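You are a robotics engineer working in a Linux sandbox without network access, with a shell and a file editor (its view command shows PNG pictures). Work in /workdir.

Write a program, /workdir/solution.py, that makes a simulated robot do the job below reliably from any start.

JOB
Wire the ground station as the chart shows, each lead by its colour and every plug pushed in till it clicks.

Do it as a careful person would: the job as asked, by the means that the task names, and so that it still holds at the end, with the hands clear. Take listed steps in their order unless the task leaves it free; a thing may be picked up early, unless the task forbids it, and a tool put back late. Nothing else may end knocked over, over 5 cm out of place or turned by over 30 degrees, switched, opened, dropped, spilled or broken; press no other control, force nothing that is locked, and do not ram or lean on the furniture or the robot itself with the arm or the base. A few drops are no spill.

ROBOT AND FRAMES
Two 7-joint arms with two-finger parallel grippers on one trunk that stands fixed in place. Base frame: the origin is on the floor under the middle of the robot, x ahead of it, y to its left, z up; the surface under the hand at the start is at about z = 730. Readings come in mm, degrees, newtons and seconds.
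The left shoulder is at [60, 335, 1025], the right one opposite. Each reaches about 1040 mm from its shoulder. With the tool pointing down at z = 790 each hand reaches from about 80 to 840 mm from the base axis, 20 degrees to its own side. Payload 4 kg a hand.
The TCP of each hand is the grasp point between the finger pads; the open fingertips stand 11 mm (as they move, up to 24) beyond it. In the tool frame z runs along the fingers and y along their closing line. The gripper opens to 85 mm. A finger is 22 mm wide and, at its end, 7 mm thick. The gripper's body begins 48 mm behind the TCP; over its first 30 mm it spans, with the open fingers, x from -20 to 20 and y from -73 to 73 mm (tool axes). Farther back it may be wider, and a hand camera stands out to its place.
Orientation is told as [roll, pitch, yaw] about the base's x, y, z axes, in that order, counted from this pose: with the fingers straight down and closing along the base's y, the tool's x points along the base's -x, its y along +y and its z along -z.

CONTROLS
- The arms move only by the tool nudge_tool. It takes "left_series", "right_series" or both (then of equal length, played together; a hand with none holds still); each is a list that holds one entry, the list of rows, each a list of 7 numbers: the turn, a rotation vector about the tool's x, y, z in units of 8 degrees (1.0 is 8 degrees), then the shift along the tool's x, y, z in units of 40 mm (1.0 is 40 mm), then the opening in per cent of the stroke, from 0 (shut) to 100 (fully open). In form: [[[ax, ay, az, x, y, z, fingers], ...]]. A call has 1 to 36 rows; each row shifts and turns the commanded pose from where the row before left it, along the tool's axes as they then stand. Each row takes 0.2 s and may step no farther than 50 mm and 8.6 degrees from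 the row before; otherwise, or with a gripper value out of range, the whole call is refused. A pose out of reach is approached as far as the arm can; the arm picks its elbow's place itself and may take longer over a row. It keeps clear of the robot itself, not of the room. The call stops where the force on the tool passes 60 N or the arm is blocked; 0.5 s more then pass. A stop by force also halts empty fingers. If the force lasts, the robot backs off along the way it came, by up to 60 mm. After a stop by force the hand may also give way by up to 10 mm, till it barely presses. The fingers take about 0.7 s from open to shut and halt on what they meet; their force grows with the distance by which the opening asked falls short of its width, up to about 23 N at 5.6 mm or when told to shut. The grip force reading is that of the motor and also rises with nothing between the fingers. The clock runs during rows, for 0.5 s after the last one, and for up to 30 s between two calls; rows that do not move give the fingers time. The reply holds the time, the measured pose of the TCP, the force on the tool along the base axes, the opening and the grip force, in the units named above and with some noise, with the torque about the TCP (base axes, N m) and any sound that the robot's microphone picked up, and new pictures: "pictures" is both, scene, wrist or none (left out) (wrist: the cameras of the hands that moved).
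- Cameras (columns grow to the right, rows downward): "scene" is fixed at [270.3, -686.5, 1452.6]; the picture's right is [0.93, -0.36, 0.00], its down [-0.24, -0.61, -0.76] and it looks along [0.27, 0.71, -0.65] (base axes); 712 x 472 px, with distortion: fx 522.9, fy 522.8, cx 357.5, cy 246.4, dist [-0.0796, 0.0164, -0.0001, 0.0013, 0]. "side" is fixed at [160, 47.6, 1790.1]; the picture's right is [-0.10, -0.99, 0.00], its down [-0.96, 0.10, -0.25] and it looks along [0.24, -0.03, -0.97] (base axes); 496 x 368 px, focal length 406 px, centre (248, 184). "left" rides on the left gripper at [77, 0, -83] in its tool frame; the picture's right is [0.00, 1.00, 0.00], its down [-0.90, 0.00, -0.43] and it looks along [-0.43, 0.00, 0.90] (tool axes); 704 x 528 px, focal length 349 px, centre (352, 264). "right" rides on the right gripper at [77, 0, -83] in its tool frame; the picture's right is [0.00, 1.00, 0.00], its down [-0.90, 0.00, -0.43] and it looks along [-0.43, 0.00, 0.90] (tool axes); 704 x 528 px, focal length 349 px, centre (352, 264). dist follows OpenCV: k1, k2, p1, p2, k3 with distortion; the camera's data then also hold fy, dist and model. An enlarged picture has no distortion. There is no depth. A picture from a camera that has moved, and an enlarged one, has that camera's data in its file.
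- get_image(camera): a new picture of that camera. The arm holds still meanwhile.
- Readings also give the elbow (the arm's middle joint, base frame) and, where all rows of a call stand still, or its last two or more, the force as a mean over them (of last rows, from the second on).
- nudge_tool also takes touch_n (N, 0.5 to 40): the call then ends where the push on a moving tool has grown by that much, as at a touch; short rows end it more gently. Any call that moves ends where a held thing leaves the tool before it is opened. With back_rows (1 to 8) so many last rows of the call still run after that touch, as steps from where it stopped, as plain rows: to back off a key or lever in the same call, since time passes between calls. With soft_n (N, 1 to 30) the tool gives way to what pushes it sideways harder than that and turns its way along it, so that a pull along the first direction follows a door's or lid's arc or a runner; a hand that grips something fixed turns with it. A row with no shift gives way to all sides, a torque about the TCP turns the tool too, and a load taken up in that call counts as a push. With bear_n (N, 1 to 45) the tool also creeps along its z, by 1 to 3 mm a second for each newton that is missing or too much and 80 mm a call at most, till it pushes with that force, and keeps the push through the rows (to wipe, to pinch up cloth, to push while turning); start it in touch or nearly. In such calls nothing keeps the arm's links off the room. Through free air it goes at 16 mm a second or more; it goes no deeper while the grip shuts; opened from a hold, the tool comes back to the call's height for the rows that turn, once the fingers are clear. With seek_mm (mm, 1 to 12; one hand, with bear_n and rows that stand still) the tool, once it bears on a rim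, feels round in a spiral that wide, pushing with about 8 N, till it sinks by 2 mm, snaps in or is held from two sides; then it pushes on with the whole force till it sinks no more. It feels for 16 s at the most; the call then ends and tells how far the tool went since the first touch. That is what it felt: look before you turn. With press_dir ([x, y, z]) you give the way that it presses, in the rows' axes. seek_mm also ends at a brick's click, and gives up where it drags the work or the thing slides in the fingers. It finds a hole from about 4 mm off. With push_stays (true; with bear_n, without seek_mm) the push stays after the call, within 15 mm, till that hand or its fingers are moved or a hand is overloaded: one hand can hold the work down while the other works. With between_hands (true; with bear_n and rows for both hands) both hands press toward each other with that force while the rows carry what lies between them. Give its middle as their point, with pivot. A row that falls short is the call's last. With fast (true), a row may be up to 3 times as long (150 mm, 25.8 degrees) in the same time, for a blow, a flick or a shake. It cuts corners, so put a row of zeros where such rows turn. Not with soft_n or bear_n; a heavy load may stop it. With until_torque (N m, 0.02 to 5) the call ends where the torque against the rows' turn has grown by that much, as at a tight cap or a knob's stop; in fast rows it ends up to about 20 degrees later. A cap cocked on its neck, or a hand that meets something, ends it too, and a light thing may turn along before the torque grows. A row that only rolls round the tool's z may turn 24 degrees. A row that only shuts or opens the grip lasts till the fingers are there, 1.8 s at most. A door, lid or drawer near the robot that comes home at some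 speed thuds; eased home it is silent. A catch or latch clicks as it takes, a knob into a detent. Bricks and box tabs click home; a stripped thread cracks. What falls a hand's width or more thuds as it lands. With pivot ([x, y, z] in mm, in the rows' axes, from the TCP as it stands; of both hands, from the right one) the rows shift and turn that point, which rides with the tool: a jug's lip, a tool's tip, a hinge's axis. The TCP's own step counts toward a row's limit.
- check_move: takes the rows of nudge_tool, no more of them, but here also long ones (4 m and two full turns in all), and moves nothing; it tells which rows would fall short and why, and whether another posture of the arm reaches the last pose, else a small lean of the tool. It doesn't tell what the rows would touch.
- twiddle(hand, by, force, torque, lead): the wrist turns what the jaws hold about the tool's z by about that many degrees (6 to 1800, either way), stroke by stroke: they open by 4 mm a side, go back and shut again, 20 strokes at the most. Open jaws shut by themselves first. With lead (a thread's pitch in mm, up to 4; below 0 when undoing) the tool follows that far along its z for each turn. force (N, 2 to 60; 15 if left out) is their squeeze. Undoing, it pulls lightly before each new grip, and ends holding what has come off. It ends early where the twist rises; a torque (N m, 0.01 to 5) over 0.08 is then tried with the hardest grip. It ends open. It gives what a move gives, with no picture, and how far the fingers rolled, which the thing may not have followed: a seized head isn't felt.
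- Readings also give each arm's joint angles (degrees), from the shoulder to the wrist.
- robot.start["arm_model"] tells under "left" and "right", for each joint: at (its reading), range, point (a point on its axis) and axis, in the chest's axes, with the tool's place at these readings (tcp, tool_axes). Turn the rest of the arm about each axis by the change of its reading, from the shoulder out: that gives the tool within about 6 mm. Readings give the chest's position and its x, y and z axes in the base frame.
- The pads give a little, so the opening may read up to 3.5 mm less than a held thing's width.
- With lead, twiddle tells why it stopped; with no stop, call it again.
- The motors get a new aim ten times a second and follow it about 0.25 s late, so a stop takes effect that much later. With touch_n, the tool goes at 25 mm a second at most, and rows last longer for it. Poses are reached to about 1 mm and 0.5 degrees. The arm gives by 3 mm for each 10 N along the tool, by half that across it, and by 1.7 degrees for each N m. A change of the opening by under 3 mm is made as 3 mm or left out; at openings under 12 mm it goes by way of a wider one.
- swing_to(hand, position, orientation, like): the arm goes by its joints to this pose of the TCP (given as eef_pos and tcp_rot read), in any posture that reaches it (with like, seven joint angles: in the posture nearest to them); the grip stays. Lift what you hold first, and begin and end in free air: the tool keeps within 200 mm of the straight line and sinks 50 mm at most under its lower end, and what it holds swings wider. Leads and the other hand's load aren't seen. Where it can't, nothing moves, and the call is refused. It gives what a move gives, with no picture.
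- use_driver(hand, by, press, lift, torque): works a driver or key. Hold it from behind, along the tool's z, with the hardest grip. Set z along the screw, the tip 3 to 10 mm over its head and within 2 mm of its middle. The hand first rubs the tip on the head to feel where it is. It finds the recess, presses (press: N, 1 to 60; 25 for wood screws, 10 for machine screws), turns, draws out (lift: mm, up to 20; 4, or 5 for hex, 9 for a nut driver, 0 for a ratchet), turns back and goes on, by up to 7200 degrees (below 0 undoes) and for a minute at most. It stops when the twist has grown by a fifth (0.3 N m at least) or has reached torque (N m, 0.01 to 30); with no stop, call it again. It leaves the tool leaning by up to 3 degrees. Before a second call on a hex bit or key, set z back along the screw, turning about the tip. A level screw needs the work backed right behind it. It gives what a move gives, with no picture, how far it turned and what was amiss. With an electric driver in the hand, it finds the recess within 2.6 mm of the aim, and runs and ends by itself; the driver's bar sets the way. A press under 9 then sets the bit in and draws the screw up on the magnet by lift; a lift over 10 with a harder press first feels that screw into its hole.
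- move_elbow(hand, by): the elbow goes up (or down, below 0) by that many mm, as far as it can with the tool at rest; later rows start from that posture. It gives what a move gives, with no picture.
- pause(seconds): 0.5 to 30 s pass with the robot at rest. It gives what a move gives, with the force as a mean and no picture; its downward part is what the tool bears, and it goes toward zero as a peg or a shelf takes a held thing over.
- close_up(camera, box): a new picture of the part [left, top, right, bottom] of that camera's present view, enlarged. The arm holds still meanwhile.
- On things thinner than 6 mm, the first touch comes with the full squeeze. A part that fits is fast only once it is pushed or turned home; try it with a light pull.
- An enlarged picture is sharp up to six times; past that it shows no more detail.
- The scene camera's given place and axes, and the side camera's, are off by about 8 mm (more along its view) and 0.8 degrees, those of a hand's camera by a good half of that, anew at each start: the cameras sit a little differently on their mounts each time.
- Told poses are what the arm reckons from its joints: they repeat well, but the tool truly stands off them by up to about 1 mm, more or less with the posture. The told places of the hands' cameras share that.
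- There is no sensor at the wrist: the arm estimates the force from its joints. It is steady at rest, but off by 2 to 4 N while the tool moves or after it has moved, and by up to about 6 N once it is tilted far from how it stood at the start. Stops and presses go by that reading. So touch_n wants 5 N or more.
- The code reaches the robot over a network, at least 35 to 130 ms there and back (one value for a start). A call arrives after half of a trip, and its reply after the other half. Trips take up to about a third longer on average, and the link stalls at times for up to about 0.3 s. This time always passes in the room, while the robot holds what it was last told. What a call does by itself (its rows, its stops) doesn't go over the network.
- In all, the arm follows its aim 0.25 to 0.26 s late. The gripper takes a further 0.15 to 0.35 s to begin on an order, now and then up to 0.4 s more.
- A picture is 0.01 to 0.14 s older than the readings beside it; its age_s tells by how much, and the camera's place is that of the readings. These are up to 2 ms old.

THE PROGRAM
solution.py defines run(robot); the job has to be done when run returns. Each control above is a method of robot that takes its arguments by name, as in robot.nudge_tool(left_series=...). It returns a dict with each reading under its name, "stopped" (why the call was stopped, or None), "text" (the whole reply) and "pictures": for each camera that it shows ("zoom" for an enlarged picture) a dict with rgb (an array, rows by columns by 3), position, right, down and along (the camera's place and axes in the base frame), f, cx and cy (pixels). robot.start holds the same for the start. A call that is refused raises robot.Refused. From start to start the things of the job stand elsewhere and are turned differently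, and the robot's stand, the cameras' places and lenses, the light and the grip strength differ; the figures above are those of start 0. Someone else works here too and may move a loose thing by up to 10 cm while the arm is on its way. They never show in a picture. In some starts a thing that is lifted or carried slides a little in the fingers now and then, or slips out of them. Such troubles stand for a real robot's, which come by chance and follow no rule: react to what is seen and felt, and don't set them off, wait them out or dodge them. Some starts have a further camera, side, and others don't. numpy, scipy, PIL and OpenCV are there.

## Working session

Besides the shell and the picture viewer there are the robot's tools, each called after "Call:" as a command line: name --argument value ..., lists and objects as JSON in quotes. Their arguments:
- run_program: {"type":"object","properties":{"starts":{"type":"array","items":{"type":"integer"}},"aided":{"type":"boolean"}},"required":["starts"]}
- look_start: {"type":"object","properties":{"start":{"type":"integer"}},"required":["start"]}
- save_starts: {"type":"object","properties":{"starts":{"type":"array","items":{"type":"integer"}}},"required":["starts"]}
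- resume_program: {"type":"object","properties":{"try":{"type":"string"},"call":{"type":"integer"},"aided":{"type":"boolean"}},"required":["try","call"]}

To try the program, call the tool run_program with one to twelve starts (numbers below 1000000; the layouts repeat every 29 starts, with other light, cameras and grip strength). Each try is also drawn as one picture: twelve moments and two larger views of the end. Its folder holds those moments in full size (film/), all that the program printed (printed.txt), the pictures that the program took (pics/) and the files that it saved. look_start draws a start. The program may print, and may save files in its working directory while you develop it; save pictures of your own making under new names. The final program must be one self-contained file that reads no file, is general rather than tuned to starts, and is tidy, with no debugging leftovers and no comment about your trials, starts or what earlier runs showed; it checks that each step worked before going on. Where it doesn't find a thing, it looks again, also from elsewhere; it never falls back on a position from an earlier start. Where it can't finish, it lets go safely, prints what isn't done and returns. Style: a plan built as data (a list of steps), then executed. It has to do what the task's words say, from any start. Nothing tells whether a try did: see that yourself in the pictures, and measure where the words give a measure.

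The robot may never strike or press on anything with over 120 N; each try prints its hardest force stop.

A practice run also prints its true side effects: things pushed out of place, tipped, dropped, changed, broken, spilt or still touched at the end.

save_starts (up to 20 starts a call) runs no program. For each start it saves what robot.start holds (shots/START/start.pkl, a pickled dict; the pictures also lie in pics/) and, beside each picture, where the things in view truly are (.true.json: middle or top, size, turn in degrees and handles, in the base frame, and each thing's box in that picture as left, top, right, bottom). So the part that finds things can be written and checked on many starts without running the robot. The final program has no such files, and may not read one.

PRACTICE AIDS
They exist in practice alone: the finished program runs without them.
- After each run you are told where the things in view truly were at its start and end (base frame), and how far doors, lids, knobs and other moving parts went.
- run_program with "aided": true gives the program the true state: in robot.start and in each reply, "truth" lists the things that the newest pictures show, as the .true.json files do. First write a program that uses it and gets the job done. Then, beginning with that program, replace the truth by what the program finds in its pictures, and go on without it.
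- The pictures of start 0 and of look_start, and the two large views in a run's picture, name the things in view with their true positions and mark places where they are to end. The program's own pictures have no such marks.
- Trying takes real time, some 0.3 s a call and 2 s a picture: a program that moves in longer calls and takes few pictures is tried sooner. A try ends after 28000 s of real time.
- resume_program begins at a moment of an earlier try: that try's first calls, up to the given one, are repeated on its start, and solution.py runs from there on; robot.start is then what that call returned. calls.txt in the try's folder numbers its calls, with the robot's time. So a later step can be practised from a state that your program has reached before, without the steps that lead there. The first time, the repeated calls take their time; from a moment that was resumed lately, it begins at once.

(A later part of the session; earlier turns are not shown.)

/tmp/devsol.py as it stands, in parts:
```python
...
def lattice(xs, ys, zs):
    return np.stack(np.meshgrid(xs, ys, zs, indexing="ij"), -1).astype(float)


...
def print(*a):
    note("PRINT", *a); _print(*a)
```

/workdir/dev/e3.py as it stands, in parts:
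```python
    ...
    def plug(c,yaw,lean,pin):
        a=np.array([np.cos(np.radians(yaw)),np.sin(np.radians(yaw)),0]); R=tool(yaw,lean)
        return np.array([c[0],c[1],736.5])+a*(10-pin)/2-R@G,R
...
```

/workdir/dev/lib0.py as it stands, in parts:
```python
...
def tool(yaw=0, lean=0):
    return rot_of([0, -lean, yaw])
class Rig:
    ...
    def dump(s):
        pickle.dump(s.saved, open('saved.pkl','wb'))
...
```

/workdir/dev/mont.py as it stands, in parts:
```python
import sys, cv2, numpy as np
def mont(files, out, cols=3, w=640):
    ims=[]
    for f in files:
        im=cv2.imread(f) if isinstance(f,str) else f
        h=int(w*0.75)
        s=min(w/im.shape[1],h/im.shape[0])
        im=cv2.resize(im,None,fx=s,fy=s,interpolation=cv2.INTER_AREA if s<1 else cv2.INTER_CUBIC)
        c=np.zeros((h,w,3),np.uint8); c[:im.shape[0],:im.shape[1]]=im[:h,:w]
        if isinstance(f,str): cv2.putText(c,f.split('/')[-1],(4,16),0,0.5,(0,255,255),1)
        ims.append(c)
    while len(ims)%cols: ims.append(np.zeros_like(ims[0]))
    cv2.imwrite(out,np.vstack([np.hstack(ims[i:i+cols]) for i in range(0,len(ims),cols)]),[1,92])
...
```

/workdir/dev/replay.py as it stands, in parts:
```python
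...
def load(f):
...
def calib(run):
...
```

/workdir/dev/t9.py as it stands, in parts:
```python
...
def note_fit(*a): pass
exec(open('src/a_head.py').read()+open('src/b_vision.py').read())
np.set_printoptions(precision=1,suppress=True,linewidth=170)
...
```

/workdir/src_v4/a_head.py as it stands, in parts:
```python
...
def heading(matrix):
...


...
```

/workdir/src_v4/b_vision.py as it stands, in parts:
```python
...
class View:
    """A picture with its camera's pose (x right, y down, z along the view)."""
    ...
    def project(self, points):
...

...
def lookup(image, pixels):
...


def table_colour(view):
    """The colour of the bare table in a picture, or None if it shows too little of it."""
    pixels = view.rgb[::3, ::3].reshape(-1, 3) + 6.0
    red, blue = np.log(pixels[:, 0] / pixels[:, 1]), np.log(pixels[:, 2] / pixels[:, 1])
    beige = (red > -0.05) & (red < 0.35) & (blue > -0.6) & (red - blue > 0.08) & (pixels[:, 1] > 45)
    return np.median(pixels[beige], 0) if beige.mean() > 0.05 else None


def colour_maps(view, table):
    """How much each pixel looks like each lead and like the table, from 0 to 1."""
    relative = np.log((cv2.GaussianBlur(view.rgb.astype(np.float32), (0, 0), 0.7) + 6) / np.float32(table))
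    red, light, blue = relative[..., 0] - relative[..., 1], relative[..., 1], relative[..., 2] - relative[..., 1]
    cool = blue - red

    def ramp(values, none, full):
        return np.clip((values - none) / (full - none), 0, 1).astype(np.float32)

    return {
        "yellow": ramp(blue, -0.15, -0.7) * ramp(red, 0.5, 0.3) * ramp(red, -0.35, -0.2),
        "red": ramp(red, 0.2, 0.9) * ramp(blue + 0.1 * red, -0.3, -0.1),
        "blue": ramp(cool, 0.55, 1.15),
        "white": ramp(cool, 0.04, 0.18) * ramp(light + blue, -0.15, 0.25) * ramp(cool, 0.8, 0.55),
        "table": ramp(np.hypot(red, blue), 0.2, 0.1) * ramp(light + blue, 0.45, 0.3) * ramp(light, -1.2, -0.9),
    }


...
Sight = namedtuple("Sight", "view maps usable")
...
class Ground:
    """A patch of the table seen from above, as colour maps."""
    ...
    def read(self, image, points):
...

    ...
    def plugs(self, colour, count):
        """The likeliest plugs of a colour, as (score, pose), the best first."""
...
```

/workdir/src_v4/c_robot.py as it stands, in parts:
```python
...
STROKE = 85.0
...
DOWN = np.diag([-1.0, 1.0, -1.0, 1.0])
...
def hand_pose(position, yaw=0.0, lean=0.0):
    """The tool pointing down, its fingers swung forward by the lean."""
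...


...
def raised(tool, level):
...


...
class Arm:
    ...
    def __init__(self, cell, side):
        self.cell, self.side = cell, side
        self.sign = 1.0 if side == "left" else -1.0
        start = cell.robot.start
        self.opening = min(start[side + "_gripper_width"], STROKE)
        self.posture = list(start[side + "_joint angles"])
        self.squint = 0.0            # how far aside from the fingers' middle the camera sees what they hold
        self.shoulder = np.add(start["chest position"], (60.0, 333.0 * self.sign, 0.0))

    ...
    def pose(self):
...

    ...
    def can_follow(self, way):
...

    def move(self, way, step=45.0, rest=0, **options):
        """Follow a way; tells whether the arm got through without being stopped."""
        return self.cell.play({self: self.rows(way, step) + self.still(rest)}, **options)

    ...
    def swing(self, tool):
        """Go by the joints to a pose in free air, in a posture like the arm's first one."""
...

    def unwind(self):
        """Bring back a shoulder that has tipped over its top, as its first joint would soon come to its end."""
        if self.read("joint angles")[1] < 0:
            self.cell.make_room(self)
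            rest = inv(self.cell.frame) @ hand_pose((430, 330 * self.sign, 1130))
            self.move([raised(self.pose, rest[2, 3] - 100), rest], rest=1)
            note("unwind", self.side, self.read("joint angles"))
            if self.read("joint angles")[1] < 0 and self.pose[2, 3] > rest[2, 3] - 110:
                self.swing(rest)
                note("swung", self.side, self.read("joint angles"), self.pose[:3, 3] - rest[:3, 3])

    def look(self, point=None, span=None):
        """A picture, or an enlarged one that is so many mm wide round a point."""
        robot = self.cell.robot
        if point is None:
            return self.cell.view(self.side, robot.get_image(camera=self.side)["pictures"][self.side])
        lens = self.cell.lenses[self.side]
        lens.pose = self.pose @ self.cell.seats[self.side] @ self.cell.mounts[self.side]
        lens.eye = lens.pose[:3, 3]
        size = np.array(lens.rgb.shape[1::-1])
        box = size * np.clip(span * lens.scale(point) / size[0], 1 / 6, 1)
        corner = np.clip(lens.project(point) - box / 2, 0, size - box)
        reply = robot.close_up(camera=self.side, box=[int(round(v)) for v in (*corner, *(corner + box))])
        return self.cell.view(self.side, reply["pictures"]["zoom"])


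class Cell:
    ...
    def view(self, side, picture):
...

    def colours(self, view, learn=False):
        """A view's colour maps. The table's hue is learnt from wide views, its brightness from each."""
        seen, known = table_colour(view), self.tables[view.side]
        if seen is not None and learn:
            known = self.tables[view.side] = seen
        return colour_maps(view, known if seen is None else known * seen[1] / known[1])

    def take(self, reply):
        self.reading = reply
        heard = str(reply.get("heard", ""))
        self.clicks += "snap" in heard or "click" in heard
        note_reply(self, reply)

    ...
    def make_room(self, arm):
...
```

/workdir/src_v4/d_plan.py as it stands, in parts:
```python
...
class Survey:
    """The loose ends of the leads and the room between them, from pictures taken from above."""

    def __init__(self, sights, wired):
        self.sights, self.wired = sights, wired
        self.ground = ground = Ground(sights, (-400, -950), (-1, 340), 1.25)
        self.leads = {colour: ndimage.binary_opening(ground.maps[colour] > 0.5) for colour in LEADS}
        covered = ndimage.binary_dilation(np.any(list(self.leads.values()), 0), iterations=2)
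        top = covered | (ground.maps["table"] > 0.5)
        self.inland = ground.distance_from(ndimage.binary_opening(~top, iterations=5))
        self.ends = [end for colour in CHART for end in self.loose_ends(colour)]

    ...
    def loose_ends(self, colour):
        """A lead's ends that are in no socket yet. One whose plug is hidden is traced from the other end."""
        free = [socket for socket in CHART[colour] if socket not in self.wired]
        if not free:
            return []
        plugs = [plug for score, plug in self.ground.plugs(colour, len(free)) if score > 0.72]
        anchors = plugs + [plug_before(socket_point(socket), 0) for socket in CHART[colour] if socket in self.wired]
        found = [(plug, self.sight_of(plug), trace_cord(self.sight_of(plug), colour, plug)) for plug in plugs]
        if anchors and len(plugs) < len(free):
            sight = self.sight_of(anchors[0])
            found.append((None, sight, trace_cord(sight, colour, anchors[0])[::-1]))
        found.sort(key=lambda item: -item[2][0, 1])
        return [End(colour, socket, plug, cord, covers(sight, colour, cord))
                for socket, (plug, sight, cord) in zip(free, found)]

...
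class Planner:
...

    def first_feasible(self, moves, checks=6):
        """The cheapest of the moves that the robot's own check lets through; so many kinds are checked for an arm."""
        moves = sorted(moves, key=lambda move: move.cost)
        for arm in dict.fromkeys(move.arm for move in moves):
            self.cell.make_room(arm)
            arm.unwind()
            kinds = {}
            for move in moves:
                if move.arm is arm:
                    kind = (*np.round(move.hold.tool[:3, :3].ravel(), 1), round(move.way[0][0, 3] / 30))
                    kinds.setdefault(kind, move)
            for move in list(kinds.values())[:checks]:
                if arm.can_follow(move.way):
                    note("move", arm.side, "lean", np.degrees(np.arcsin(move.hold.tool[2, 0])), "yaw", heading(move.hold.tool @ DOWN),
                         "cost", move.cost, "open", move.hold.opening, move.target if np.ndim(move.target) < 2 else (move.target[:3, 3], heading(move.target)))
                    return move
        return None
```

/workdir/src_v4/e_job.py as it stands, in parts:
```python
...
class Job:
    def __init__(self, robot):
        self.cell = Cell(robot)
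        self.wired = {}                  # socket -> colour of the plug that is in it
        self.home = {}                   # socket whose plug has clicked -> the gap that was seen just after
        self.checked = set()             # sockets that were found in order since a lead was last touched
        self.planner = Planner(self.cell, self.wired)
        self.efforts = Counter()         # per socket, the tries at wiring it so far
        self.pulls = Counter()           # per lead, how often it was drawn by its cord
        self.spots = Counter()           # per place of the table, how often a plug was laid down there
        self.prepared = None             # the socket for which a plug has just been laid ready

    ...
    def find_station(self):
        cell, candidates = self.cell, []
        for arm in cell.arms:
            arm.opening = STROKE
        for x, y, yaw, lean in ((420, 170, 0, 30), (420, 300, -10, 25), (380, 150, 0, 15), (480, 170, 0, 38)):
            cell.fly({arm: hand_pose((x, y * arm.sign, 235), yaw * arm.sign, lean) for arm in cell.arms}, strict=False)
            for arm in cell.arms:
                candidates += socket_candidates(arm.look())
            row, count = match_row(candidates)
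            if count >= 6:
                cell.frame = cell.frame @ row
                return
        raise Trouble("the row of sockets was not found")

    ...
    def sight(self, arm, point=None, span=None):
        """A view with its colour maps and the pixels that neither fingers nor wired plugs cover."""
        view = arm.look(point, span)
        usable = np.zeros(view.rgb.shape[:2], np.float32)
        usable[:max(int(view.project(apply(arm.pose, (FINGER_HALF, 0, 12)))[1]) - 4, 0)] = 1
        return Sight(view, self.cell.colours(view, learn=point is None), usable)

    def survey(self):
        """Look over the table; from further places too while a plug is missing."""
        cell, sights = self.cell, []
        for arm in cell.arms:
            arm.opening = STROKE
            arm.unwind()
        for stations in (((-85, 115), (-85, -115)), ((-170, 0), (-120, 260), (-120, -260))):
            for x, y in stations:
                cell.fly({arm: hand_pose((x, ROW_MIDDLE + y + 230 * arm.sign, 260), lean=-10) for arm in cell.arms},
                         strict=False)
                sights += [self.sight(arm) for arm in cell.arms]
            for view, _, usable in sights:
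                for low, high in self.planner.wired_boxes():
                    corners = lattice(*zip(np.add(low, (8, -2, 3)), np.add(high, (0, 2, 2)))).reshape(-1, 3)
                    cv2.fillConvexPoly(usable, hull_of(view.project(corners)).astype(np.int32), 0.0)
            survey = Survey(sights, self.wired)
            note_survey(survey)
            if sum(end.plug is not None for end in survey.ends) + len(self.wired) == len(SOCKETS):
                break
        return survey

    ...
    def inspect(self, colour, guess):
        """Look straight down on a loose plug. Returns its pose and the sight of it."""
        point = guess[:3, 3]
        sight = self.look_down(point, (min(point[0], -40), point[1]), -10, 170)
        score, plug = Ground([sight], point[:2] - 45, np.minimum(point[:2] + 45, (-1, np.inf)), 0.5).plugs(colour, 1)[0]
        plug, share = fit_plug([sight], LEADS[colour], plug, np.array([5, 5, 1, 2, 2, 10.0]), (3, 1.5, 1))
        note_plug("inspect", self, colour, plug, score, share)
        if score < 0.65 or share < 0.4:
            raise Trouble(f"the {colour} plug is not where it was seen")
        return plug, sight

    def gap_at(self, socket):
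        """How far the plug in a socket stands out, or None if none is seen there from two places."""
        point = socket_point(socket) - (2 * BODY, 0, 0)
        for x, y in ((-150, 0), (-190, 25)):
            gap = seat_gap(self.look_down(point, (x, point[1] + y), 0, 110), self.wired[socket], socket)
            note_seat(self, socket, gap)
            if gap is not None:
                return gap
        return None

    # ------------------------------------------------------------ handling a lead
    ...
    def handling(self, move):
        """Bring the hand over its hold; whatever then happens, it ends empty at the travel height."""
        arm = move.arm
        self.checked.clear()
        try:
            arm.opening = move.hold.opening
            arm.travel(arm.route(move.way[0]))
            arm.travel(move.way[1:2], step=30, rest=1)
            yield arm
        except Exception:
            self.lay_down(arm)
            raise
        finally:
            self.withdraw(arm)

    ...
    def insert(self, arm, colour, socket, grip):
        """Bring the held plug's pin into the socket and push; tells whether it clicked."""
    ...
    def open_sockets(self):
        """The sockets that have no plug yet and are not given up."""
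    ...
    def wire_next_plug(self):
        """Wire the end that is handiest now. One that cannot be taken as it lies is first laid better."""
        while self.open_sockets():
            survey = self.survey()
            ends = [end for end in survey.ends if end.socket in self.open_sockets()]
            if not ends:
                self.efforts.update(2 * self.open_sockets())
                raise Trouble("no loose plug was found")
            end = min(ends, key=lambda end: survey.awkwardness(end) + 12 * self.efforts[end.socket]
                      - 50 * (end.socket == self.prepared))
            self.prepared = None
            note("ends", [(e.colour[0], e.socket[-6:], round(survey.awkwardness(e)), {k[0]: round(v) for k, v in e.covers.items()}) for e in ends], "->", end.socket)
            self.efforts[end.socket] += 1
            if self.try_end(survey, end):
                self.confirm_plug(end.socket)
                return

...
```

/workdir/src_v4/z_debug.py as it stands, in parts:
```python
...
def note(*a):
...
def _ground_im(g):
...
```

```bash
cd /workdir && python3 - <<'E'
import re
p='src/b_vision.py'; s=open(p).read()
old=s[s.index('def table_colour(view):'):s.index('def colour_maps(view, table):')]
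new='''def table_colour(view, usable):
    """The colour of the table before the units, or None if a picture shows too little of it."""
    pixels = view.project(lattice(np.arange(-180, -15, 4), np.arange(-720, 110, 4), [0])[:, :, 0])
    shown = lookup(usable, pixels) > 0.99
    return np.median(lookup(view.rgb, pixels)[shown], 0) + 6.0 if shown.sum() > 400 else None


def exposure(view, table):
    """How much brighter than in its known colour the table shows in a picture."""
    red, green, blue = np.log((view.rgb[::3, ::3].reshape(-1, 3) + 6.0) / table).T
    alike = (np.hypot(red - green, blue - green) < 0.16) & (green > -1.1)
    return np.exp(np.median(green[alike])) if alike.mean() > 0.05 else 1.0


'''
s=s.replace(old,new); open(p,'w').write(s)
p='src/c_robot.py'; s=open(p).read()
old=s[s.index('    def colours(self, view, learn=False):'):s.index('    def take(self, reply):')]
new='''    def colours(self, view, usable, learn):
        """A view's colour maps. The table's hue is learnt from wide views, its brightness from each."""
        seen = table_colour(view, usable) if learn else None
        if seen is not None:
            self.tables[view.side] = seen
        return colour_maps(view, self.tables[view.side] * exposure(view, self.tables[view.side]))

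'''
s=s.replace(old,new); open(p,'w').write(s)
p='src/e_job.py'; s=open(p).read()
s=s.replace("self.cell.colours(view, learn=point is None), usable)","self.cell.colours(view, usable, learn=point is None), usable)")
open(p,'w').write(s)
E
python3 dev/build.py && cp solution.py /tmp/devsol.py
cat > dev/t21.py <<'E'
import sys; sys.path.insert(0,'dev')
from replay import *
import pickle
def old(view):
    pixels = view.rgb[::3, ::3].reshape(-1, 3) + 6.0
    red, blue = np.log(pixels[:, 0] / pixels[:, 1]), np.log(pixels[:, 2] / pixels[:, 1])
    beige = (red > -0.05) & (red < 0.35) & (blue > -0.6) & (red - blue > 0.08) & (pixels[:, 1] > 45)
    return np.median(pixels[beige], 0) if beige.mean() > 0.05 else None
for run in sys.argv[1:]:
    c='/tmp/cal_'+os.path.basename(run)+'.pkl'
    if not os.path.exists(c): pickle.dump(calib(run),open(c,'wb'))
    frame,mounts,P=pickle.load(open(c,'rb'))
    tabs={}; out={k:[] for k in mounts}; zo={k:[] for k in mounts}; last=None
    for n,k,f in P[:60]:
        d=load(f)
        if k=='zoom':
            side=d.get('camera') or None
            if side not in mounts: continue
            v=S.View(d,side,frame,mounts[side]); o=old(v); e=S.exposure(v,tabs[side])*tabs[side][1]
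            zo[side].append(np.nan if o is None else np.log(e/o[1]))
            continue
        v=S.View(d,k,frame,mounts[k]); u=np.zeros(v.rgb.shape[:2],np.float32); u[:330]=1
        t=S.table_colour(v,u); o=old(v)
        if t is not None: tabs[k]=t
        t=tabs[k]*S.exposure(v,tabs[k])
        if o is not None:
            r=np.log(t/o); out[k].append((r[0]-r[1],r[2]-r[1],r[1]))
    print(os.path.basename(run), *[f"{k[0]} {tabs[k]} dhue/light max {np.round(np.array(out[k])[np.abs(out[k]).argmax(0),range(3)]*100)} z {np.round(np.nanmax(np.abs(zo[k]+[0]))*100)} |" for k in mounts], flush=True)
E
python3 -c "
import json;print(json.load(open('/workdir/runs/025_start3042/pics/062_zoom.json')))"
```

```text
1661 linesTraceback (most recent call last):
  File "<string>", line 2, in <module>
    import json;print(json.load(open('/workdir/runs/025_start3042/pics/062_zoom.json')))
                                ~~~~^^^^^^^^^^^^^^^^^^^^^^^^^^^^^^^^^^^^^^^^^^^^^^^^^^
FileNotFoundError: [Errno 2] No such file or directory: '/workdir/runs/025_start3042/pics/062_zoom.json'
```

```bash
cd /workdir && ls runs/025_start3042/pics | grep zoom | head -4; cat $(ls runs/025_start3042/pics/*zoom.json | head -1)
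```

```text
035_zoom.json
035_zoom.png
048_zoom.json
048_zoom.png
{"position": [355.3, 92.5, 1061.4], "right": [-0.0001, 1.0, 0.0012], "down": [0.9653, -0.0002, 0.2609], "along": [0.2609, 0.0012, -0.9653], "f": 1296.1, "cx": 335.3, "cy": 624.7, "age_s": 0.025}
```

```bash
cd /workdir && sed -i "s/side=d.get('camera') or None/side='left' if d['position'][1]>0 else 'right'/" dev/t21.py && R=($(ls -d runs/024_* runs/025_* runs/022_*)) && (OMP_NUM_THREADS=1 python3 dev/t21.py ${R[@]:0:18} > /tmp/a.txt 2>&1 & OMP_NUM_THREADS=1 python3 dev/t21.py ${R[@]:18} > /tmp/b.txt 2>&1; wait); cat /tmp/a.txt /tmp/b.txt
```

```text
022_start1022 l [142. 123.  98.] dhue/light max [ 2. -2. -1.] z 0 | r [137. 120.  98.] dhue/light max [ 2.  2. -1.] z 0 |
022_start1024 l [98. 83. 61.] dhue/light max [ 3. -3. -2.] z 0 | r [180. 157. 122.] dhue/light max [ 1. -2. -1.] z 0 |
022_start1025 l [131. 121. 108.] dhue/light max [ 2. -2.  1.] z 0 | r [128. 115. 105.] dhue/light max [1. 1. 1.] z 0 |
022_start1028 l [128. 126. 112.] dhue/light max [ 2. -2. -1.] z 0 | r [125. 121. 108.] dhue/light max [2. 2. 1.] z 0 |
022_start1031 l [175. 155. 125.] dhue/light max [ 2. -2. -1.] z 0 | r [194. 177. 146.] dhue/light max [ 1. -1.  1.] z 0 |
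022_start1032 l [153. 135. 104.] dhue/light max [ 2. -2. -1.] z 0 | r [114. 101.  80.] dhue/light max [ 2. -2. -1.] z 0 |
022_start1033 l [166. 146. 116.] dhue/light max [ 3. -2. -1.] z 0 | r [130. 116.  94.] dhue/light max [ 1.  2. -2.] z 0 |
022_start1035 l [149. 131. 101.] dhue/light max [ 2. -2. -1.] z 0 | r [112.  99.  78.] dhue/light max [ 2.  2. -1.] z 0 |
022_start1036 l [180. 159. 121.] dhue/light max [ 2. -3. -2.] z 0 | r [144. 130. 101.] dhue/light max [1. 1. 1.] z 0 |
022_start1037 l [108.  98.  78.] dhue/light max [ 1. -3. -1.] z 0 | r [157. 143. 116.] dhue/light max [ 1. -1. -1.] z 0 |
022_start1038 l [165. 135. 111.] dhue/light max [ 2. -2. -1.] z 0 | r [155. 136. 115.] dhue/light max [ 1.  1. -0.] z 0 |
022_start1042 l [98. 87. 67.] dhue/light max [ 3. -2. -2.] z 0 | r [137. 123.  97.] dhue/light max [ 2. -2. -1.] z 0 |
024_start2001 l [116. 101.  79.] dhue/light max [ 2. -3. -2.] z 0 | r [143. 126. 101.] dhue/light max [ 1. -1. -1.] z 0 |
024_start2002 l [174. 162. 139.] dhue/light max [ 2. -2.  1.] z 0 | r [251. 228. 204.] dhue/light max [ 1. -1.  1.] z 0 |
024_start2004 l [92. 80. 62.] dhue/light max [ 3. -3. -1.] z 0 | r [111.  99.  77.] dhue/light max [ 1. -2. -1.] z 0 |
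024_start2007 l [181. 168. 147.] dhue/light max [ 1. -1.  1.] z 0 | r [181. 168. 148.] dhue/light max [1. 1. 1.] z 0 |
024_start2010 l [140. 122.  96.] dhue/light max [ 3. -2. -2.] z 0 | r [115. 105.  84.] dhue/light max [ 1. -2. -1.] z 0 |
024_start2013 l [111.  93.  71.] dhue/light max [ 2. -3. -2.] z 0 | r [134. 118.  96.] dhue/light max [ 1. -2. -1.] z 0 |
024_start2015 l [104.  86.  62.] dhue/light max [ 3. -3. -2.] z 0 | r [128. 111.  85.] dhue/light max [ 2. -3. -1.] z 0 |
024_start2020 l [105.  90.  65.] dhue/light max [ 2. -3. -2.] z 0 | r [128. 108.  80.] dhue/light max [ 2. -2. -3.] z 0 |
024_start2021 l [156. 144. 130.] dhue/light max [ 2. -2.  1.] z 0 | r [177. 161. 148.] dhue/light max [1. 2. 1.] z 0 |
024_start2023 l [166. 147. 117.] dhue/light max [ 2. -3.  1.] z 0 | r [142. 127. 101.] dhue/light max [ 2. -1.  2.] z 0 |
024_start2026 l [124. 109.  87.] dhue/light max [ 2. -3. -1.] z 0 | r [133. 119.  97.] dhue/light max [ 1.  2. -1.] z 0 |
024_start2029 l [110.  97.  79.] dhue/light max [ 2. -3. -1.] z 0 | r [134. 121. 101.] dhue/light max [ 2.  2. -1.] z 0 |
025_start3018 l [93. 86. 73.] dhue/light max [ 2. -3. -1.] z 0 | r [156. 144. 122.] dhue/light max [3. 1. 1.] z 0 |
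025_start3020 l [144. 126. 102.] dhue/light max [ 2. -2. -2.] z 0 | r [108.  97.  81.] dhue/light max [ 2. -2. -1.] z 0 |
025_start3021 l [105.  92.  73.] dhue/light max [ 2. -3. -1.] z 0 | r [124. 107.  86.] dhue/light max [ 2.  2. -1.] z 0 |
025_start3023 l [133. 120.  99.] dhue/light max [ 2. -2. -1.] z 0 | r [127. 112.  93.] dhue/light max [ 1. -1. -1.] z 0 |
025_start3024 l [169. 147. 111.] dhue/light max [ 2. -2. -1.] z 0 | r [153. 133. 103.] dhue/light max [ 1. -1.  1.] z 0 |
025_start3026 l [152. 134. 109.] dhue/light max [ 2. -2. -1.] z 0 | r [189. 164. 133.] dhue/light max [ 2. -1. -1.] z 0 |
025_start3027 l [154. 132. 106.] dhue/light max [ 2. -2.  1.] z 0 | r [172. 158. 136.] dhue/light max [ 1. -1.  1.] z 0 |
025_start3029 l [142. 129. 101.] dhue/light max [ 2. -2. -1.] z 0 | r [166. 155. 126.] dhue/light max [1. 1. 1.] z 0 |
025_start3031 l [124. 113.  93.] dhue/light max [ 1. -2. -1.] z 0 | r [127. 116.  90.] dhue/light max [ 3. -1. -1.] z 0 |
025_start3040 l [ 98. 104.  86.] dhue/light max [-7. 11. 82.] z 0 | r [112. 103.  80.] dhue/light max [ 2. -3. -1.] z 0 |
025_start3042 l [143. 120.  88.] dhue/light max [ 2. -4. -2.] z 0 | r [146. 128. 100.] dhue/light max [ 1.  2. -1.] z 0 |
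025_start3043 l [149. 125.  96.] dhue/light max [ 2. -2. -1.] z 0 | r [193. 162. 127.] dhue/light max [ 1. -1.  1.] z 0 |
```

```bash
cd /workdir && cat > dev/t22.py <<'E'
import sys; sys.path.insert(0,'dev')
from replay import *
import pickle
def old(view):
    pixels = view.rgb[::3, ::3].reshape(-1, 3) + 6.0
    red, blue = np.log(pixels[:, 0] / pixels[:, 1]), np.log(pixels[:, 2] / pixels[:, 1])
    beige = (red > -0.05) & (red < 0.35) & (blue > -0.6) & (red - blue > 0.08) & (pixels[:, 1] > 45)
    return np.median(pixels[beige], 0) if beige.mean() > 0.05 else None
for run in sys.argv[1:]:
    frame,mounts,P=pickle.load(open('/tmp/cal_'+os.path.basename(run)+'.pkl','rb'))
    line=os.path.basename(run)[4:]
    for mode in (0,1):
        ss=[]
        for n,k,f in P[:4]:
            v=S.View(load(f),k,frame,mounts[k]); u=np.zeros(v.rgb.shape[:2],np.float32); u[:330]=1
            t=S.table_colour(v,u); t=t*S.exposure(v,t) if mode else old(v)
            ss.append(S.Sight(v,S.colour_maps(v,t),u))
        g=S.Ground(ss,(-400,-950),(-1,340),1.25)
        line+=' | '+' '.join(f"{sc:.2f}" for sc,p in g.plugs('white',3))+'  '+' '.join(f"{g.plugs(c,2)[1][0]:.2f}" for c in ('yellow','red','blue'))+f" w{(g.maps['white'][240:,150:-150]>0.5).sum()}"
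        if mode: cv2.imwrite('/tmp/gr_'+os.path.basename(run)+'.jpg',S._ground_im(g)[::-1,::-1,::-1])
    print(line,flush=True)
E
R=($(ls -d runs/024_* runs/025_*)) && (OMP_NUM_THREADS=1 python3 dev/t22.py ${R[@]:0:12} > /tmp/a.txt 2>&1 & OMP_NUM_THREADS=1 python3 dev/t22.py ${R[@]:12} > /tmp/b.txt 2>&1; wait); cat /tmp/a.txt /tmp/b.txt; python3 dev/mont.py /tmp/g.jpg 1 1032 /tmp/gr_025_start3040.jpg /tmp/gr_025_start3042.jpg /tmp/gr_024_start2002.jpg /tmp/gr_024_start2004.jpg
```

```text
start2001 | 1.00 1.00 0.50  0.96 0.98 0.97 w789 | 1.00 1.00 0.52  0.96 0.97 0.98 w796
start2002 | 0.96 0.94 0.49  0.95 0.94 0.82 w12 | 0.96 0.94 0.49  0.95 0.94 0.84 w12
start2004 | 1.00 1.00 0.49  0.96 0.99 0.98 w1058 | 1.00 1.00 0.49  0.96 0.99 0.98 w1060
start2007 | 1.00 1.00 0.58  0.92 0.98 0.98 w28 | 1.00 1.00 0.59  0.91 0.98 0.98 w30
start2010 | 0.99 0.97 0.56  0.97 0.98 1.00 w483 | 0.99 0.97 0.56  0.97 0.98 1.00 w489
start2013 | 0.99 0.95 0.53  0.97 0.98 0.98 w394 | 0.99 0.95 0.53  0.97 0.98 0.98 w393
start2015 | 1.00 0.99 0.61  0.95 0.97 0.99 w29 | 0.99 0.99 0.61  0.95 0.97 0.99 w29
start2020 | 1.00 0.44 0.44  0.96 0.90 0.97 w1550 | 1.00 0.45 0.44  0.96 0.90 0.97 w1559
start2021 | 0.99 0.98 0.55  0.96 0.97 0.97 w544 | 0.99 0.98 0.56  0.97 0.97 0.97 w540
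start2023 | 0.98 0.96 0.58  0.95 0.97 0.82 w605 | 0.98 0.96 0.58  0.95 0.96 0.84 w610
start2026 | 0.99 0.96 0.54  0.98 0.99 0.96 w613 | 1.00 0.96 0.54  0.98 0.99 0.97 w615
start2029 | 1.00 0.98 0.49  0.98 0.99 0.98 w1241 | 1.00 0.98 0.50  0.98 0.99 0.98 w1248
start3018 | 0.99 0.98 0.59  0.98 0.98 0.99 w614 | 0.99 0.98 0.59  0.98 0.98 0.99 w610
start3020 | 0.97 0.97 0.60  0.95 0.98 0.96 w583 | 0.97 0.97 0.60  0.95 0.97 0.97 w586
start3021 | 0.98 0.98 0.60  0.96 0.97 0.99 w546 | 0.98 0.98 0.59  0.96 0.96 0.99 w558
start3023 | 1.00 0.98 0.56  0.97 0.98 0.99 w457 | 1.00 0.98 0.56  0.97 0.98 0.99 w457
start3024 | 1.00 0.94 0.62  0.89 0.83 0.88 w243 | 1.00 0.95 0.62  0.88 0.83 0.89 w243
start3026 | 0.97 0.96 0.53  0.97 0.98 0.97 w528 | 0.97 0.96 0.53  0.97 0.98 0.97 w530
start3027 | 0.98 0.97 0.54  0.91 0.85 0.74 w335 | 0.98 0.97 0.55  0.91 0.85 0.76 w336
start3029 | 0.97 0.95 0.52  0.94 0.97 0.74 w653 | 0.97 0.95 0.53  0.94 0.97 0.74 w654
start3031 | 1.00 0.99 0.46  0.99 0.98 0.98 w738 | 1.00 0.99 0.46  0.99 0.98 0.98 w737
start3040 | 0.98 0.60 0.58  0.93 0.87 0.98 w19884 | 0.98 0.97 0.58  0.97 0.93 0.99 w177
start3042 | 0.99 0.95 0.61  0.84 0.98 1.00 w1147 | 0.99 0.95 0.61  0.84 0.98 1.00 w1164
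start3043 | 1.00 0.99 0.53  0.94 0.99 0.79 w793 | 1.00 0.98 0.54  0.94 0.99 0.80 w799
```

View /tmp/g.jpg

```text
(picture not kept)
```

```bash
cd /workdir && python3 -c "
import pickle,glob
s=pickle.load(open(sorted(glob.glob('shots/*/start.pkl'))[0],'rb'))
for side in ('left','right'):
    m=s['arm_model'][side]; print(side, m if not isinstance(m,dict) else {k:(v if k!='joints' else [(j['at'],j['range']) for j in v]) for k,v in m.items()})
" | cut -c1-900; cat runs/026_start3042/printed.txt | head -30; cat runs/025_start3042/printed.txt | uniq -c | head; grep -c swing runs/025_start3042/calls.txt; grep -n swing runs/025_start3042/calls.txt | head; grep -h "swung\|unwind" runs/02[0-3]*/log.txt | cut -c12-120 | head -50
```

```text
left {'at': [-3.49, 29.91, -39.16, 75.41, 18.5, 81.04, 145.32], 'range': [[-175.0, 175.0], [-126.0, 126.0], [-175.0, 175.0], [2.0, 145.0], [-175.0, 175.0], [-117.0, 117.0], [-175.0, 175.0]], 'point': [[60.0, 330.0, -128.4], [59.7, 335.4, 0.0], [164.0, 348.1, 182.4], [265.5, 349.4, 366.7], [431.5, 226.9, 336.3], [517.4, 167.2, 319.7], [517.2, 166.8, 152.3]], 'axis': [[0.0, 0.0, -1.0], [-0.0609, 0.9981, 0.0], [0.4977, 0.0304, 0.8668], [0.4992, 0.8073, -0.3149], [0.8118, -0.5627, -0.1558], [0.5695, 0.822, -0.0015], [-0.0009, -0.0012, -1.0]], 'slides': [False, False, False, False, False, False, False], 'tcp': [517.1, 166.6, 10.2], 'tool_axes': [[-1.0, 0.0007, 0.0009], [0.0007, 1.0, -0.0012], [-0.0009, -0.0012, -1.0]]}
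right {'at': [-26.65, 31.83, -68.24, 78.6, 29.34, 88.53, 141.03], 'range': [[-175.0, 175.0], [-126.0, 126.0], [-175.0, 175.0], [2.0, 145.0], [-175.0, 175.0], [-117.0, 117.0], [-175.0, 175.0]], 'point': [[60.0, -330.0, -128.4], [57.6, -334.8, 0.0], [153.9, -390.3, 178.7], [249.6, -435.7, 360.6], [408.3, -300.3, 358.8], [490.5, -233.6, 356.2], [490.7, -233.3, 188.8]], 'axis': [[0.0, 0.0, 1.0], [0.4485, 0.8938, 0.0], [-0.4714, 0.2366, -0.8496], [-0.5389, 0.6853, 0.4899], [-0.7775, -0.6284, 0.0238], [-0.6286, 0.7777, 0.0], [-0.0015, -0.0012, 1.0]], 'slides': [False, False, False, False, False, False, False], 'tcp': [490.9, -233.1, 46.7], 'tool_axes': [[-1.0, 0.0004, -0.0015], [0.0004, 1.0, 0.0012], [0.0015, 0.0012, -1.0]]}
left [13.6, 34.1, 86.5, 86.9, -33.9, 90.8, -108.2] [399.6, 580.6, 1060.1] [296.8, 284.1, 1370.0]
right [-81.9, 42.9, -90.9, 83.9, 43.1, 95.1, 175.2] [399.2, -580.5, 1060.2] [87.9, -609.9, 1338.1]
-109 -573 left -35 12 row 3, 4, 5, 6, 7, 8, 9, 10, 11, 12 (row 3: the arm would meet the robot's body; short by 122.0 mm and 14.0 degrees; anoth
-109 -573 left -35 12 row 3, 4, 5, 6, 7, 8, 9, 10, 11, 12 (row 3: the arm would meet the robot's body; short by 205.0 mm and 21.0 degrees; anoth
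-109 -573 left -30 12 row 3, 4, 5, 6, 7, 8, 9, 10, 11, 12 (row 3: the arm would meet the robot's body; short by 101.0 mm and 10.0 degrees; anoth
-109 -573 left -30 12 row 3, 4, 5, 6, 7, 8, 9, 10, 11, 12 (row 3: the arm would meet the robot's body; short by 175.0 mm and 17.0 degrees; anoth
-109 -573 left -40 12 row 3, 4, 5, 6, 7, 8, 9, 10, 11, 12 (row 3: the arm would meet the robot's body; short by 146.0 mm and 18.0 degrees; anoth
-70 -610 left -35 12 row 3, 4, 5, 6, 7, 8, 9, 10, 11, 12 (row 3: joint 7 at its end (1 is at the shoulder); short by 167.0 mm and 16.0 degrees;
-70 -610 left -35 13 row 4, 5, 6, 7, 8, 9, 10, 11, 12, 13 (row 4: the arm would meet the robot's body; short by 196.0 mm and 17.0 degrees; anot
-70 -610 left -30 12 row 3, 4, 5, 6, 7, 8, 9, 10, 11, 12 (row 3: joint 6, 7 at its end (1 is at the shoulder); short by 169.0 mm and 14.0 degre
-70 -610 left -30 13 row 4, 5, 6, 7, 8, 9, 10, 11, 12, 13 (row 4: joint 6, 7 at its end (1 is at the shoulder); short by 163.0 mm and 12.0 degr
-70 -610 left -40 12 row 3, 4, 5, 6, 7, 8, 9, 10, 11, 12 (row 3: joint 7 at its end (1 is at the shoulder); short by 163.0 mm and 17.0 degrees;
-56 -610 left -35 12 row 3, 4, 5, 6, 7, 8, 9, 10, 11, 12 (row 3: joint 6, 7 at its end (1 is at the shoulder); short by 214.0 mm and 20.0 degre
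-56 -610 left -35 13 row 3, 4, 5, 6, 7, 8, 9, 10, 11, 12, 13 (row 3: joint 6, 7 at its end (1 is at the shoulder); short by 16.0 mm and 1.0 deg
-56 -610 left -30 12 row 3, 4, 5, 6, 7, 8, 9, 10, 11, 12 (row 3: joint 6, 7 at its end (1 is at the shoulder); short by 219.0 mm and 17.0 degre
-56 -610 left -30 13 row 3, 4, 5, 6, 7, 8, 9, 10, 11, 12, 13 (row 3: joint 6, 7 at its end (1 is at the shoulder); short by 19.0 mm and 1.0 deg
-56 -610 left -40 12 row 3, 4, 5, 6, 7, 8, 9, 10, 11, 12 (row 3: joint 6, 7 at its end (1 is at the shoulder); short by 214.0 mm and 22.0 degre
      1 Not done, no plug is home at: monitor VIDEO
1
21:21 34.0 s swing_to
 unwind left [132.2, -51.8, 59.1, 84.4, 49.5, 117.5, 122.3]
 swung left [-23.1, 9.3, -27.6, 82.1, 4.1, 89.7, 175.6] [ 0.2  0.5 -0.2]
 unwind right [119.6, -28.5, 85.3, 84.6, 28.9, 97.1, 148.8]
 swung right [-53.3, 21.6, -77.8, 81.5, 21.1, 93.2, 157.6] [-0.2 -0.4  0. ]
 unwind right [119.4, -29.1, 84.6, 84.6, 29.1, 97.3, 148.5]
 swung right [-53.1, 21.7, -77.8, 81.4, 21.2, 93.3, 157.4] [0.1 0.  0.2]
 unwind left [122.4, -37.2, 75.3, 84.6, 36.8, 103.1, 139.1]
 swung left [-26.5, 9.8, -32.5, 81.9, 5.5, 89.9, 174.6] [0.4 0.2 0.4]
```

```bash
cd /workdir && for r in runs/024_* runs/025_*; do echo "$(basename $r) calls $(wc -l < $r/calls.txt) checks $(grep -c check_move $r/calls.txt) swings $(grep swing $r/calls.txt | cut -d' ' -f1 | tr '\n' ' ')"; done
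```

```text
024_start2001 calls 266 checks 14 swings 
024_start2002 calls 325 checks 24 swings 
024_start2004 calls 410 checks 94 swings 21 23 
024_start2007 calls 284 checks 10 swings 103 
024_start2010 calls 290 checks 10 swings 
024_start2013 calls 275 checks 13 swings 
024_start2015 calls 347 checks 28 swings 
024_start2020 calls 325 checks 13 swings 
024_start2021 calls 244 checks 8 swings 
024_start2023 calls 320 checks 24 swings 21 24 
024_start2026 calls 292 checks 10 swings 
024_start2029 calls 262 checks 9 swings 21 
025_start3018 calls 488 checks 202 swings 
025_start3020 calls 267 checks 12 swings 
025_start3021 calls 264 checks 9 swings 
025_start3023 calls 242 checks 8 swings 
025_start3024 calls 237 checks 8 swings 
025_start3026 calls 260 checks 12 swings 
025_start3027 calls 244 checks 8 swings 
025_start3029 calls 241 checks 8 swings 
025_start3031 calls 306 checks 12 swings 
025_start3040 calls 583 checks 23 swings 
025_start3042 calls 1701 checks 1138 swings 21 
025_start3043 calls 257 checks 8 swings 29 
```

```bash
cd /workdir && python3 - <<'E'
def sub(p, old, new):
    s=open(p).read(); assert s.count(old)==1, (p, old, s.count(old)); open(p,'w').write(s.replace(old,new))
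p='src/c_robot.py'; s=open(p).read()
old=s[s.index('    def unwind(self):'):s.index('    def look(self, point=None, span=None):')]
sub(p, old, '''    def is_wound(self):
        """Whether the shoulder has tipped over its top or the elbow points inward; joints then soon come to an end."""
        angles = self.read("joint angles")
        note("  joints", self.side, angles)
        return angles[1] < 0 or angles[2] > 30

    def unwind(self):
        """Bring the arm back to its first posture, high above the table."""
        self.cell.make_room(self)
        rest = inv(self.cell.frame) @ hand_pose((480, 200 * self.sign, 1130))
        self.move([raised(self.pose, rest[2, 3] - 100), rest], rest=1)
        note("unwind", self.side, self.read("joint angles"))
        if self.pose[2, 3] > rest[2, 3] - 110:
            self.swing(rest)
            note("swung", self.side, self.read("joint angles"), self.pose[:3, 3] - rest[:3, 3])
        self.unwound = True

''')
sub(p, '''        self.squint = 0.0 ''', '''        self.unwound = False         # whether the arm has been brought back to that posture since the last survey
        self.squint = 0.0 ''')
sub(p, '''    def move(self, way, step=45.0, rest=0, **options):''', '''    def first_within_reach(self, moves):
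        """The first of the moves that the robot's own check lets through, if need be from the arm's first posture."""
        if self.is_wound():
            self.unwind()
        move = next((move for move in moves if self.can_follow(move.way)), None)
        if move is None and not self.unwound:
            self.unwind()
            return self.first_within_reach(moves)
        return move

    def move(self, way, step=45.0, rest=0, **options):''')
p='src/d_plan.py'; s=open(p).read()
sub(p, '''            arm.unwind()
''', '')
old=s[s.index('            for move in list(kinds.values())[:checks]:'):s.index('        return None\n', s.index('def first_feasible'))]
sub(p, old, '''            move = arm.first_within_reach(list(kinds.values())[:checks])
            if move is not None:
                note("move", arm.side, "lean", np.degrees(np.arcsin(move.hold.tool[2, 0])), "yaw", heading(move.hold.tool @ DOWN),
                     "cost", move.cost, "open", move.hold.opening, move.target if np.ndim(move.target) < 2 else (move.target[:3, 3], heading(move.target)))
                return move
''')
sub(p, '''    def __init__(self, sights, wired):
        self.sights, self.wired = sights, wired
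''', '''    def __init__(self, sights, wired, phantoms):
        self.sights, self.wired, self.phantoms = sights, wired, phantoms
''')
sub(p, '''        plugs = [plug for score, plug in self.ground.plugs(colour, len(free)) if score > 0.72]
''', '''        plugs = [plug for score, plug in self.ground.plugs(colour, len(free) + len(self.phantoms))
                 if score > 0.72 and all(norm(plug[:3, 3] - point) > 10 for point in self.phantoms)][:len(free)]
''')
p='src/e_job.py'
sub(p, '''        self.prepared = None             # the socket''', '''        self.phantoms = []               # places where a survey showed a plug, but a closer look did not
        self.prepared = None             # the socket''')
sub(p, '''            arm.opening = STROKE
            arm.unwind()
''', '''            arm.opening, arm.unwound = STROKE, False
            if arm.is_wound():
                arm.unwind()
''')
sub(p, "Survey(sights, self.wired)", "Survey(sights, self.wired, self.phantoms)")
sub(p, '''        if score < 0.65 or share < 0.4:
''', '''        if score < 0.65 or share < 0.4:
            self.phantoms.append(point)
''')
sub(p, '''        self.checked.clear()
''', '''        self.checked.clear()
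        self.phantoms.clear()
''')
sub(p, '''                self.efforts.update(2 * self.open_sockets())
''', '''                self.efforts.update(2 * self.open_sockets())
                self.phantoms.clear()
''')
E
python3 dev/build.py
```

```text
1683 lines
```

Call:
run_program --starts '[3040,3042,3018,2004]'

```text
start 3040: the program ran to its end; ended at 537 s after 319 calls; force stops 0; side effects: none; picture: runs/027_start3040/film.png
truly, at the start (base frame, mm): yellow lead middle [476.0, 54.0, 733.0]; yellow plug middle [540.0, 121.0, 736.0], turned -74.0 degrees; yellow plug middle [565.0, 30.0, 736.0], turned -74.0 degrees; red lead middle [457.0, 29.0, 734.0]; red plug middle [538.0, 70.0, 736.0], turned -94.0 degrees; red plug middle [528.0, -24.0, 736.0], turned -93.0 degrees; blue lead middle [418.0, -133.0, 733.0]; blue plug middle [507.0, -101.0, 736.0], turned -104.0 degrees; blue plug middle [481.0, -203.0, 736.0], turned -104.0 degrees; white lead middle [364.0, -58.0, 696.0]; white plug middle [514.0, 255.0, 736.0], turned -72.0 degrees; white plug middle [484.0, -370.0, 736.0], turned -100.0 degrees
truly, at the end (base frame, mm): yellow lead middle [535.0, 85.0, 763.0]; yellow plug middle [613.0, 140.0, 770.0], turned -90.0 degrees; yellow plug middle [613.0, 30.0, 770.0], turned -90.0 degrees; red lead middle [536.0, -88.0, 763.0]; red plug middle [611.0, -30.0, 771.0], turned -90.0 degrees; red plug middle [611.0, -145.0, 770.0], turned -90.0 degrees; blue lead middle [536.0, -272.0, 762.0]; blue plug middle [611.0, -205.0, 770.0], turned -90.0 degrees; blue plug middle [611.0, -340.0, 770.0], turned -90.0 degrees; white lead middle [474.0, -88.0, 740.0]; white plug middle [610.0, 200.0, 771.0], turned -91.0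 degrees; white plug middle [611.0, -409.0, 770.0], turned -90.0 degrees
All leads are wired.

start 3042: the program ran to its end; ended at 1212 s after 1200 calls; force stops 0; side effects: none; picture: runs/027_start3042/film.png
truly, at the start (base frame, mm): yellow lead middle [293.0, 264.0, 733.0]; yellow plug middle [372.0, 311.0, 736.0], turned -90.0 degrees; yellow plug middle [372.0, 216.0, 736.0], turned -90.0 degrees; red lead middle [299.0, 19.0, 733.0]; red plug middle [352.0, 92.0, 736.0], turned -67.0 degrees; red plug middle [388.0, 4.0, 736.0], turned -67.0 degrees; blue lead middle [246.0, -117.0, 733.0]; blue plug middle [330.0, -74.0, 736.0], turned -96.0 degrees; blue plug middle [319.0, -179.0, 736.0], turned -96.0 degrees; white lead middle [301.0, 87.0, 737.0]; white plug middle [370.0, 429.0, 736.0], turned -137.0 degrees; white plug middle [366.0, -223.0, 736.0], turned -111.0 degrees; wiring chart middle [748.0, 86.0, 863.0], turned -105.0 degrees
truly, at the end (base frame, mm): yellow lead middle [365.0, 213.0, 746.0]; yellow plug middle [414.0, 291.0, 737.0], turned -64.0 degrees; yellow plug middle [463.0, 180.0, 770.0], turned -90.0 degrees; red lead middle [386.0, 63.0, 762.0]; red plug middle [461.0, 120.0, 770.0], turned -90.0 degrees; red plug middle [461.0, 5.0, 770.0], turned -90.0 degrees; blue lead middle [386.0, -122.0, 761.0]; blue plug middle [461.0, -55.0, 770.0], turned -90.0 degrees; blue plug middle [461.0, -190.0, 770.0], turned -90.0 degrees; white lead middle [265.0, 37.0, 740.0]; white plug middle [460.0, 350.0, 770.0], turned 92.0 degrees; white plug middle [380.0, -278.0, 736.0], turned -105.0 degrees; wiring chart middle [748.0, 86.0, 863.0], turned -105.0 degrees
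DEV LIMIT

start 3018: the program ran to its end; ended at 866 s after 707 calls; force stops 0; side effects: none; picture: runs/027_start3018/film.png
truly, at the start (base frame, mm): yellow lead middle [389.0, 238.0, 733.0]; yellow plug middle [460.0, 297.0, 736.0], turned -81.0 degrees; yellow plug middle [474.0, 203.0, 736.0], turned -82.0 degrees; red lead middle [361.0, 149.0, 733.0]; red plug middle [451.0, 162.0, 736.0], turned -113.0 degrees; red plug middle [412.0, 75.0, 736.0], turned -114.0 degrees; blue lead middle [367.0, -73.0, 733.0]; blue plug middle [459.0, -51.0, 736.0], turned -111.0 degrees; blue plug middle [422.0, -150.0, 736.0], turned -111.0 degrees; white lead middle [299.0, 36.0, 732.0]; white plug middle [446.0, 343.0, 736.0], turned -93.0 degrees; white plug middle [413.0, -286.0, 736.0], turned -93.0 degrees; wiring chart middle [832.0, 142.0, 863.0], turned -91.0 degrees
truly, at the end (base frame, mm): yellow lead middle [435.0, 235.0, 763.0]; yellow plug middle [513.0, 290.0, 770.0], turned -90.0 degrees; yellow plug middle [513.0, 180.0, 770.0], turned -90.0 degrees; red lead middle [436.0, 63.0, 762.0]; red plug middle [511.0, 120.0, 770.0], turned -90.0 degrees; red plug middle [511.0, 5.0, 770.0], turned -90.0 degrees; blue lead middle [436.0, -122.0, 762.0]; blue plug middle [511.0, -55.0, 770.0], turned -90.0 degrees; blue plug middle [511.0, -190.0, 770.0], turned -90.0 degrees; white lead middle [360.0, 46.0, 740.0]; white plug middle [510.0, 350.0, 771.0], turned -90.0 degrees; white plug middle [511.0, -260.0, 770.0], turned -90.0 degrees
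All leads are wired.

start 2004: the program ran to its end; ended at 512 s after 309 calls; force stops 0; side effects: none; picture: runs/027_start2004/film.png
truly, at the start (base frame, mm): yellow lead middle [343.0, 146.0, 733.0]; yellow plug middle [435.0, 139.0, 736.0], turned -125.0 degrees; yellow plug middle [380.0, 61.0, 736.0], turned -125.0 degrees; red lead middle [320.0, -106.0, 733.0]; red plug middle [365.0, -28.0, 736.0], turned -62.0 degrees; red plug middle [410.0, -112.0, 736.0], turned -62.0 degrees; blue lead middle [241.0, -247.0, 734.0]; blue plug middle [309.0, -182.0, 737.0], turned -79.0 degrees; blue plug middle [327.0, -284.0, 736.0], turned -80.0 degrees; white lead middle [271.0, -56.0, 733.0]; white plug middle [414.0, 258.0, 736.0], turned -93.0 degrees; white plug middle [385.0, -372.0, 736.0], turned -92.0 degrees
truly, at the end (base frame, mm): yellow lead middle [385.0, 135.0, 763.0]; yellow plug middle [463.0, 190.0, 770.0], turned -90.0 degrees; yellow plug middle [463.0, 80.0, 770.0], turned -90.0 degrees; red lead middle [386.0, -38.0, 762.0]; red plug middle [461.0, 20.0, 770.0], turned -90.0 degrees; red plug middle [461.0, -95.0, 770.0], turned -90.0 degrees; blue lead middle [387.0, -221.0, 754.0]; blue plug middle [461.0, -155.0, 770.0], turned -90.0 degrees; blue plug middle [461.0, -290.0, 770.0], turned -90.0 degrees; white lead middle [348.0, -63.0, 742.0]; white plug middle [460.0, 250.0, 770.0], turned -89.0 degrees; white plug middle [460.0, -360.0, 770.0], turned -90.0 degrees
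All leads are wired.
```

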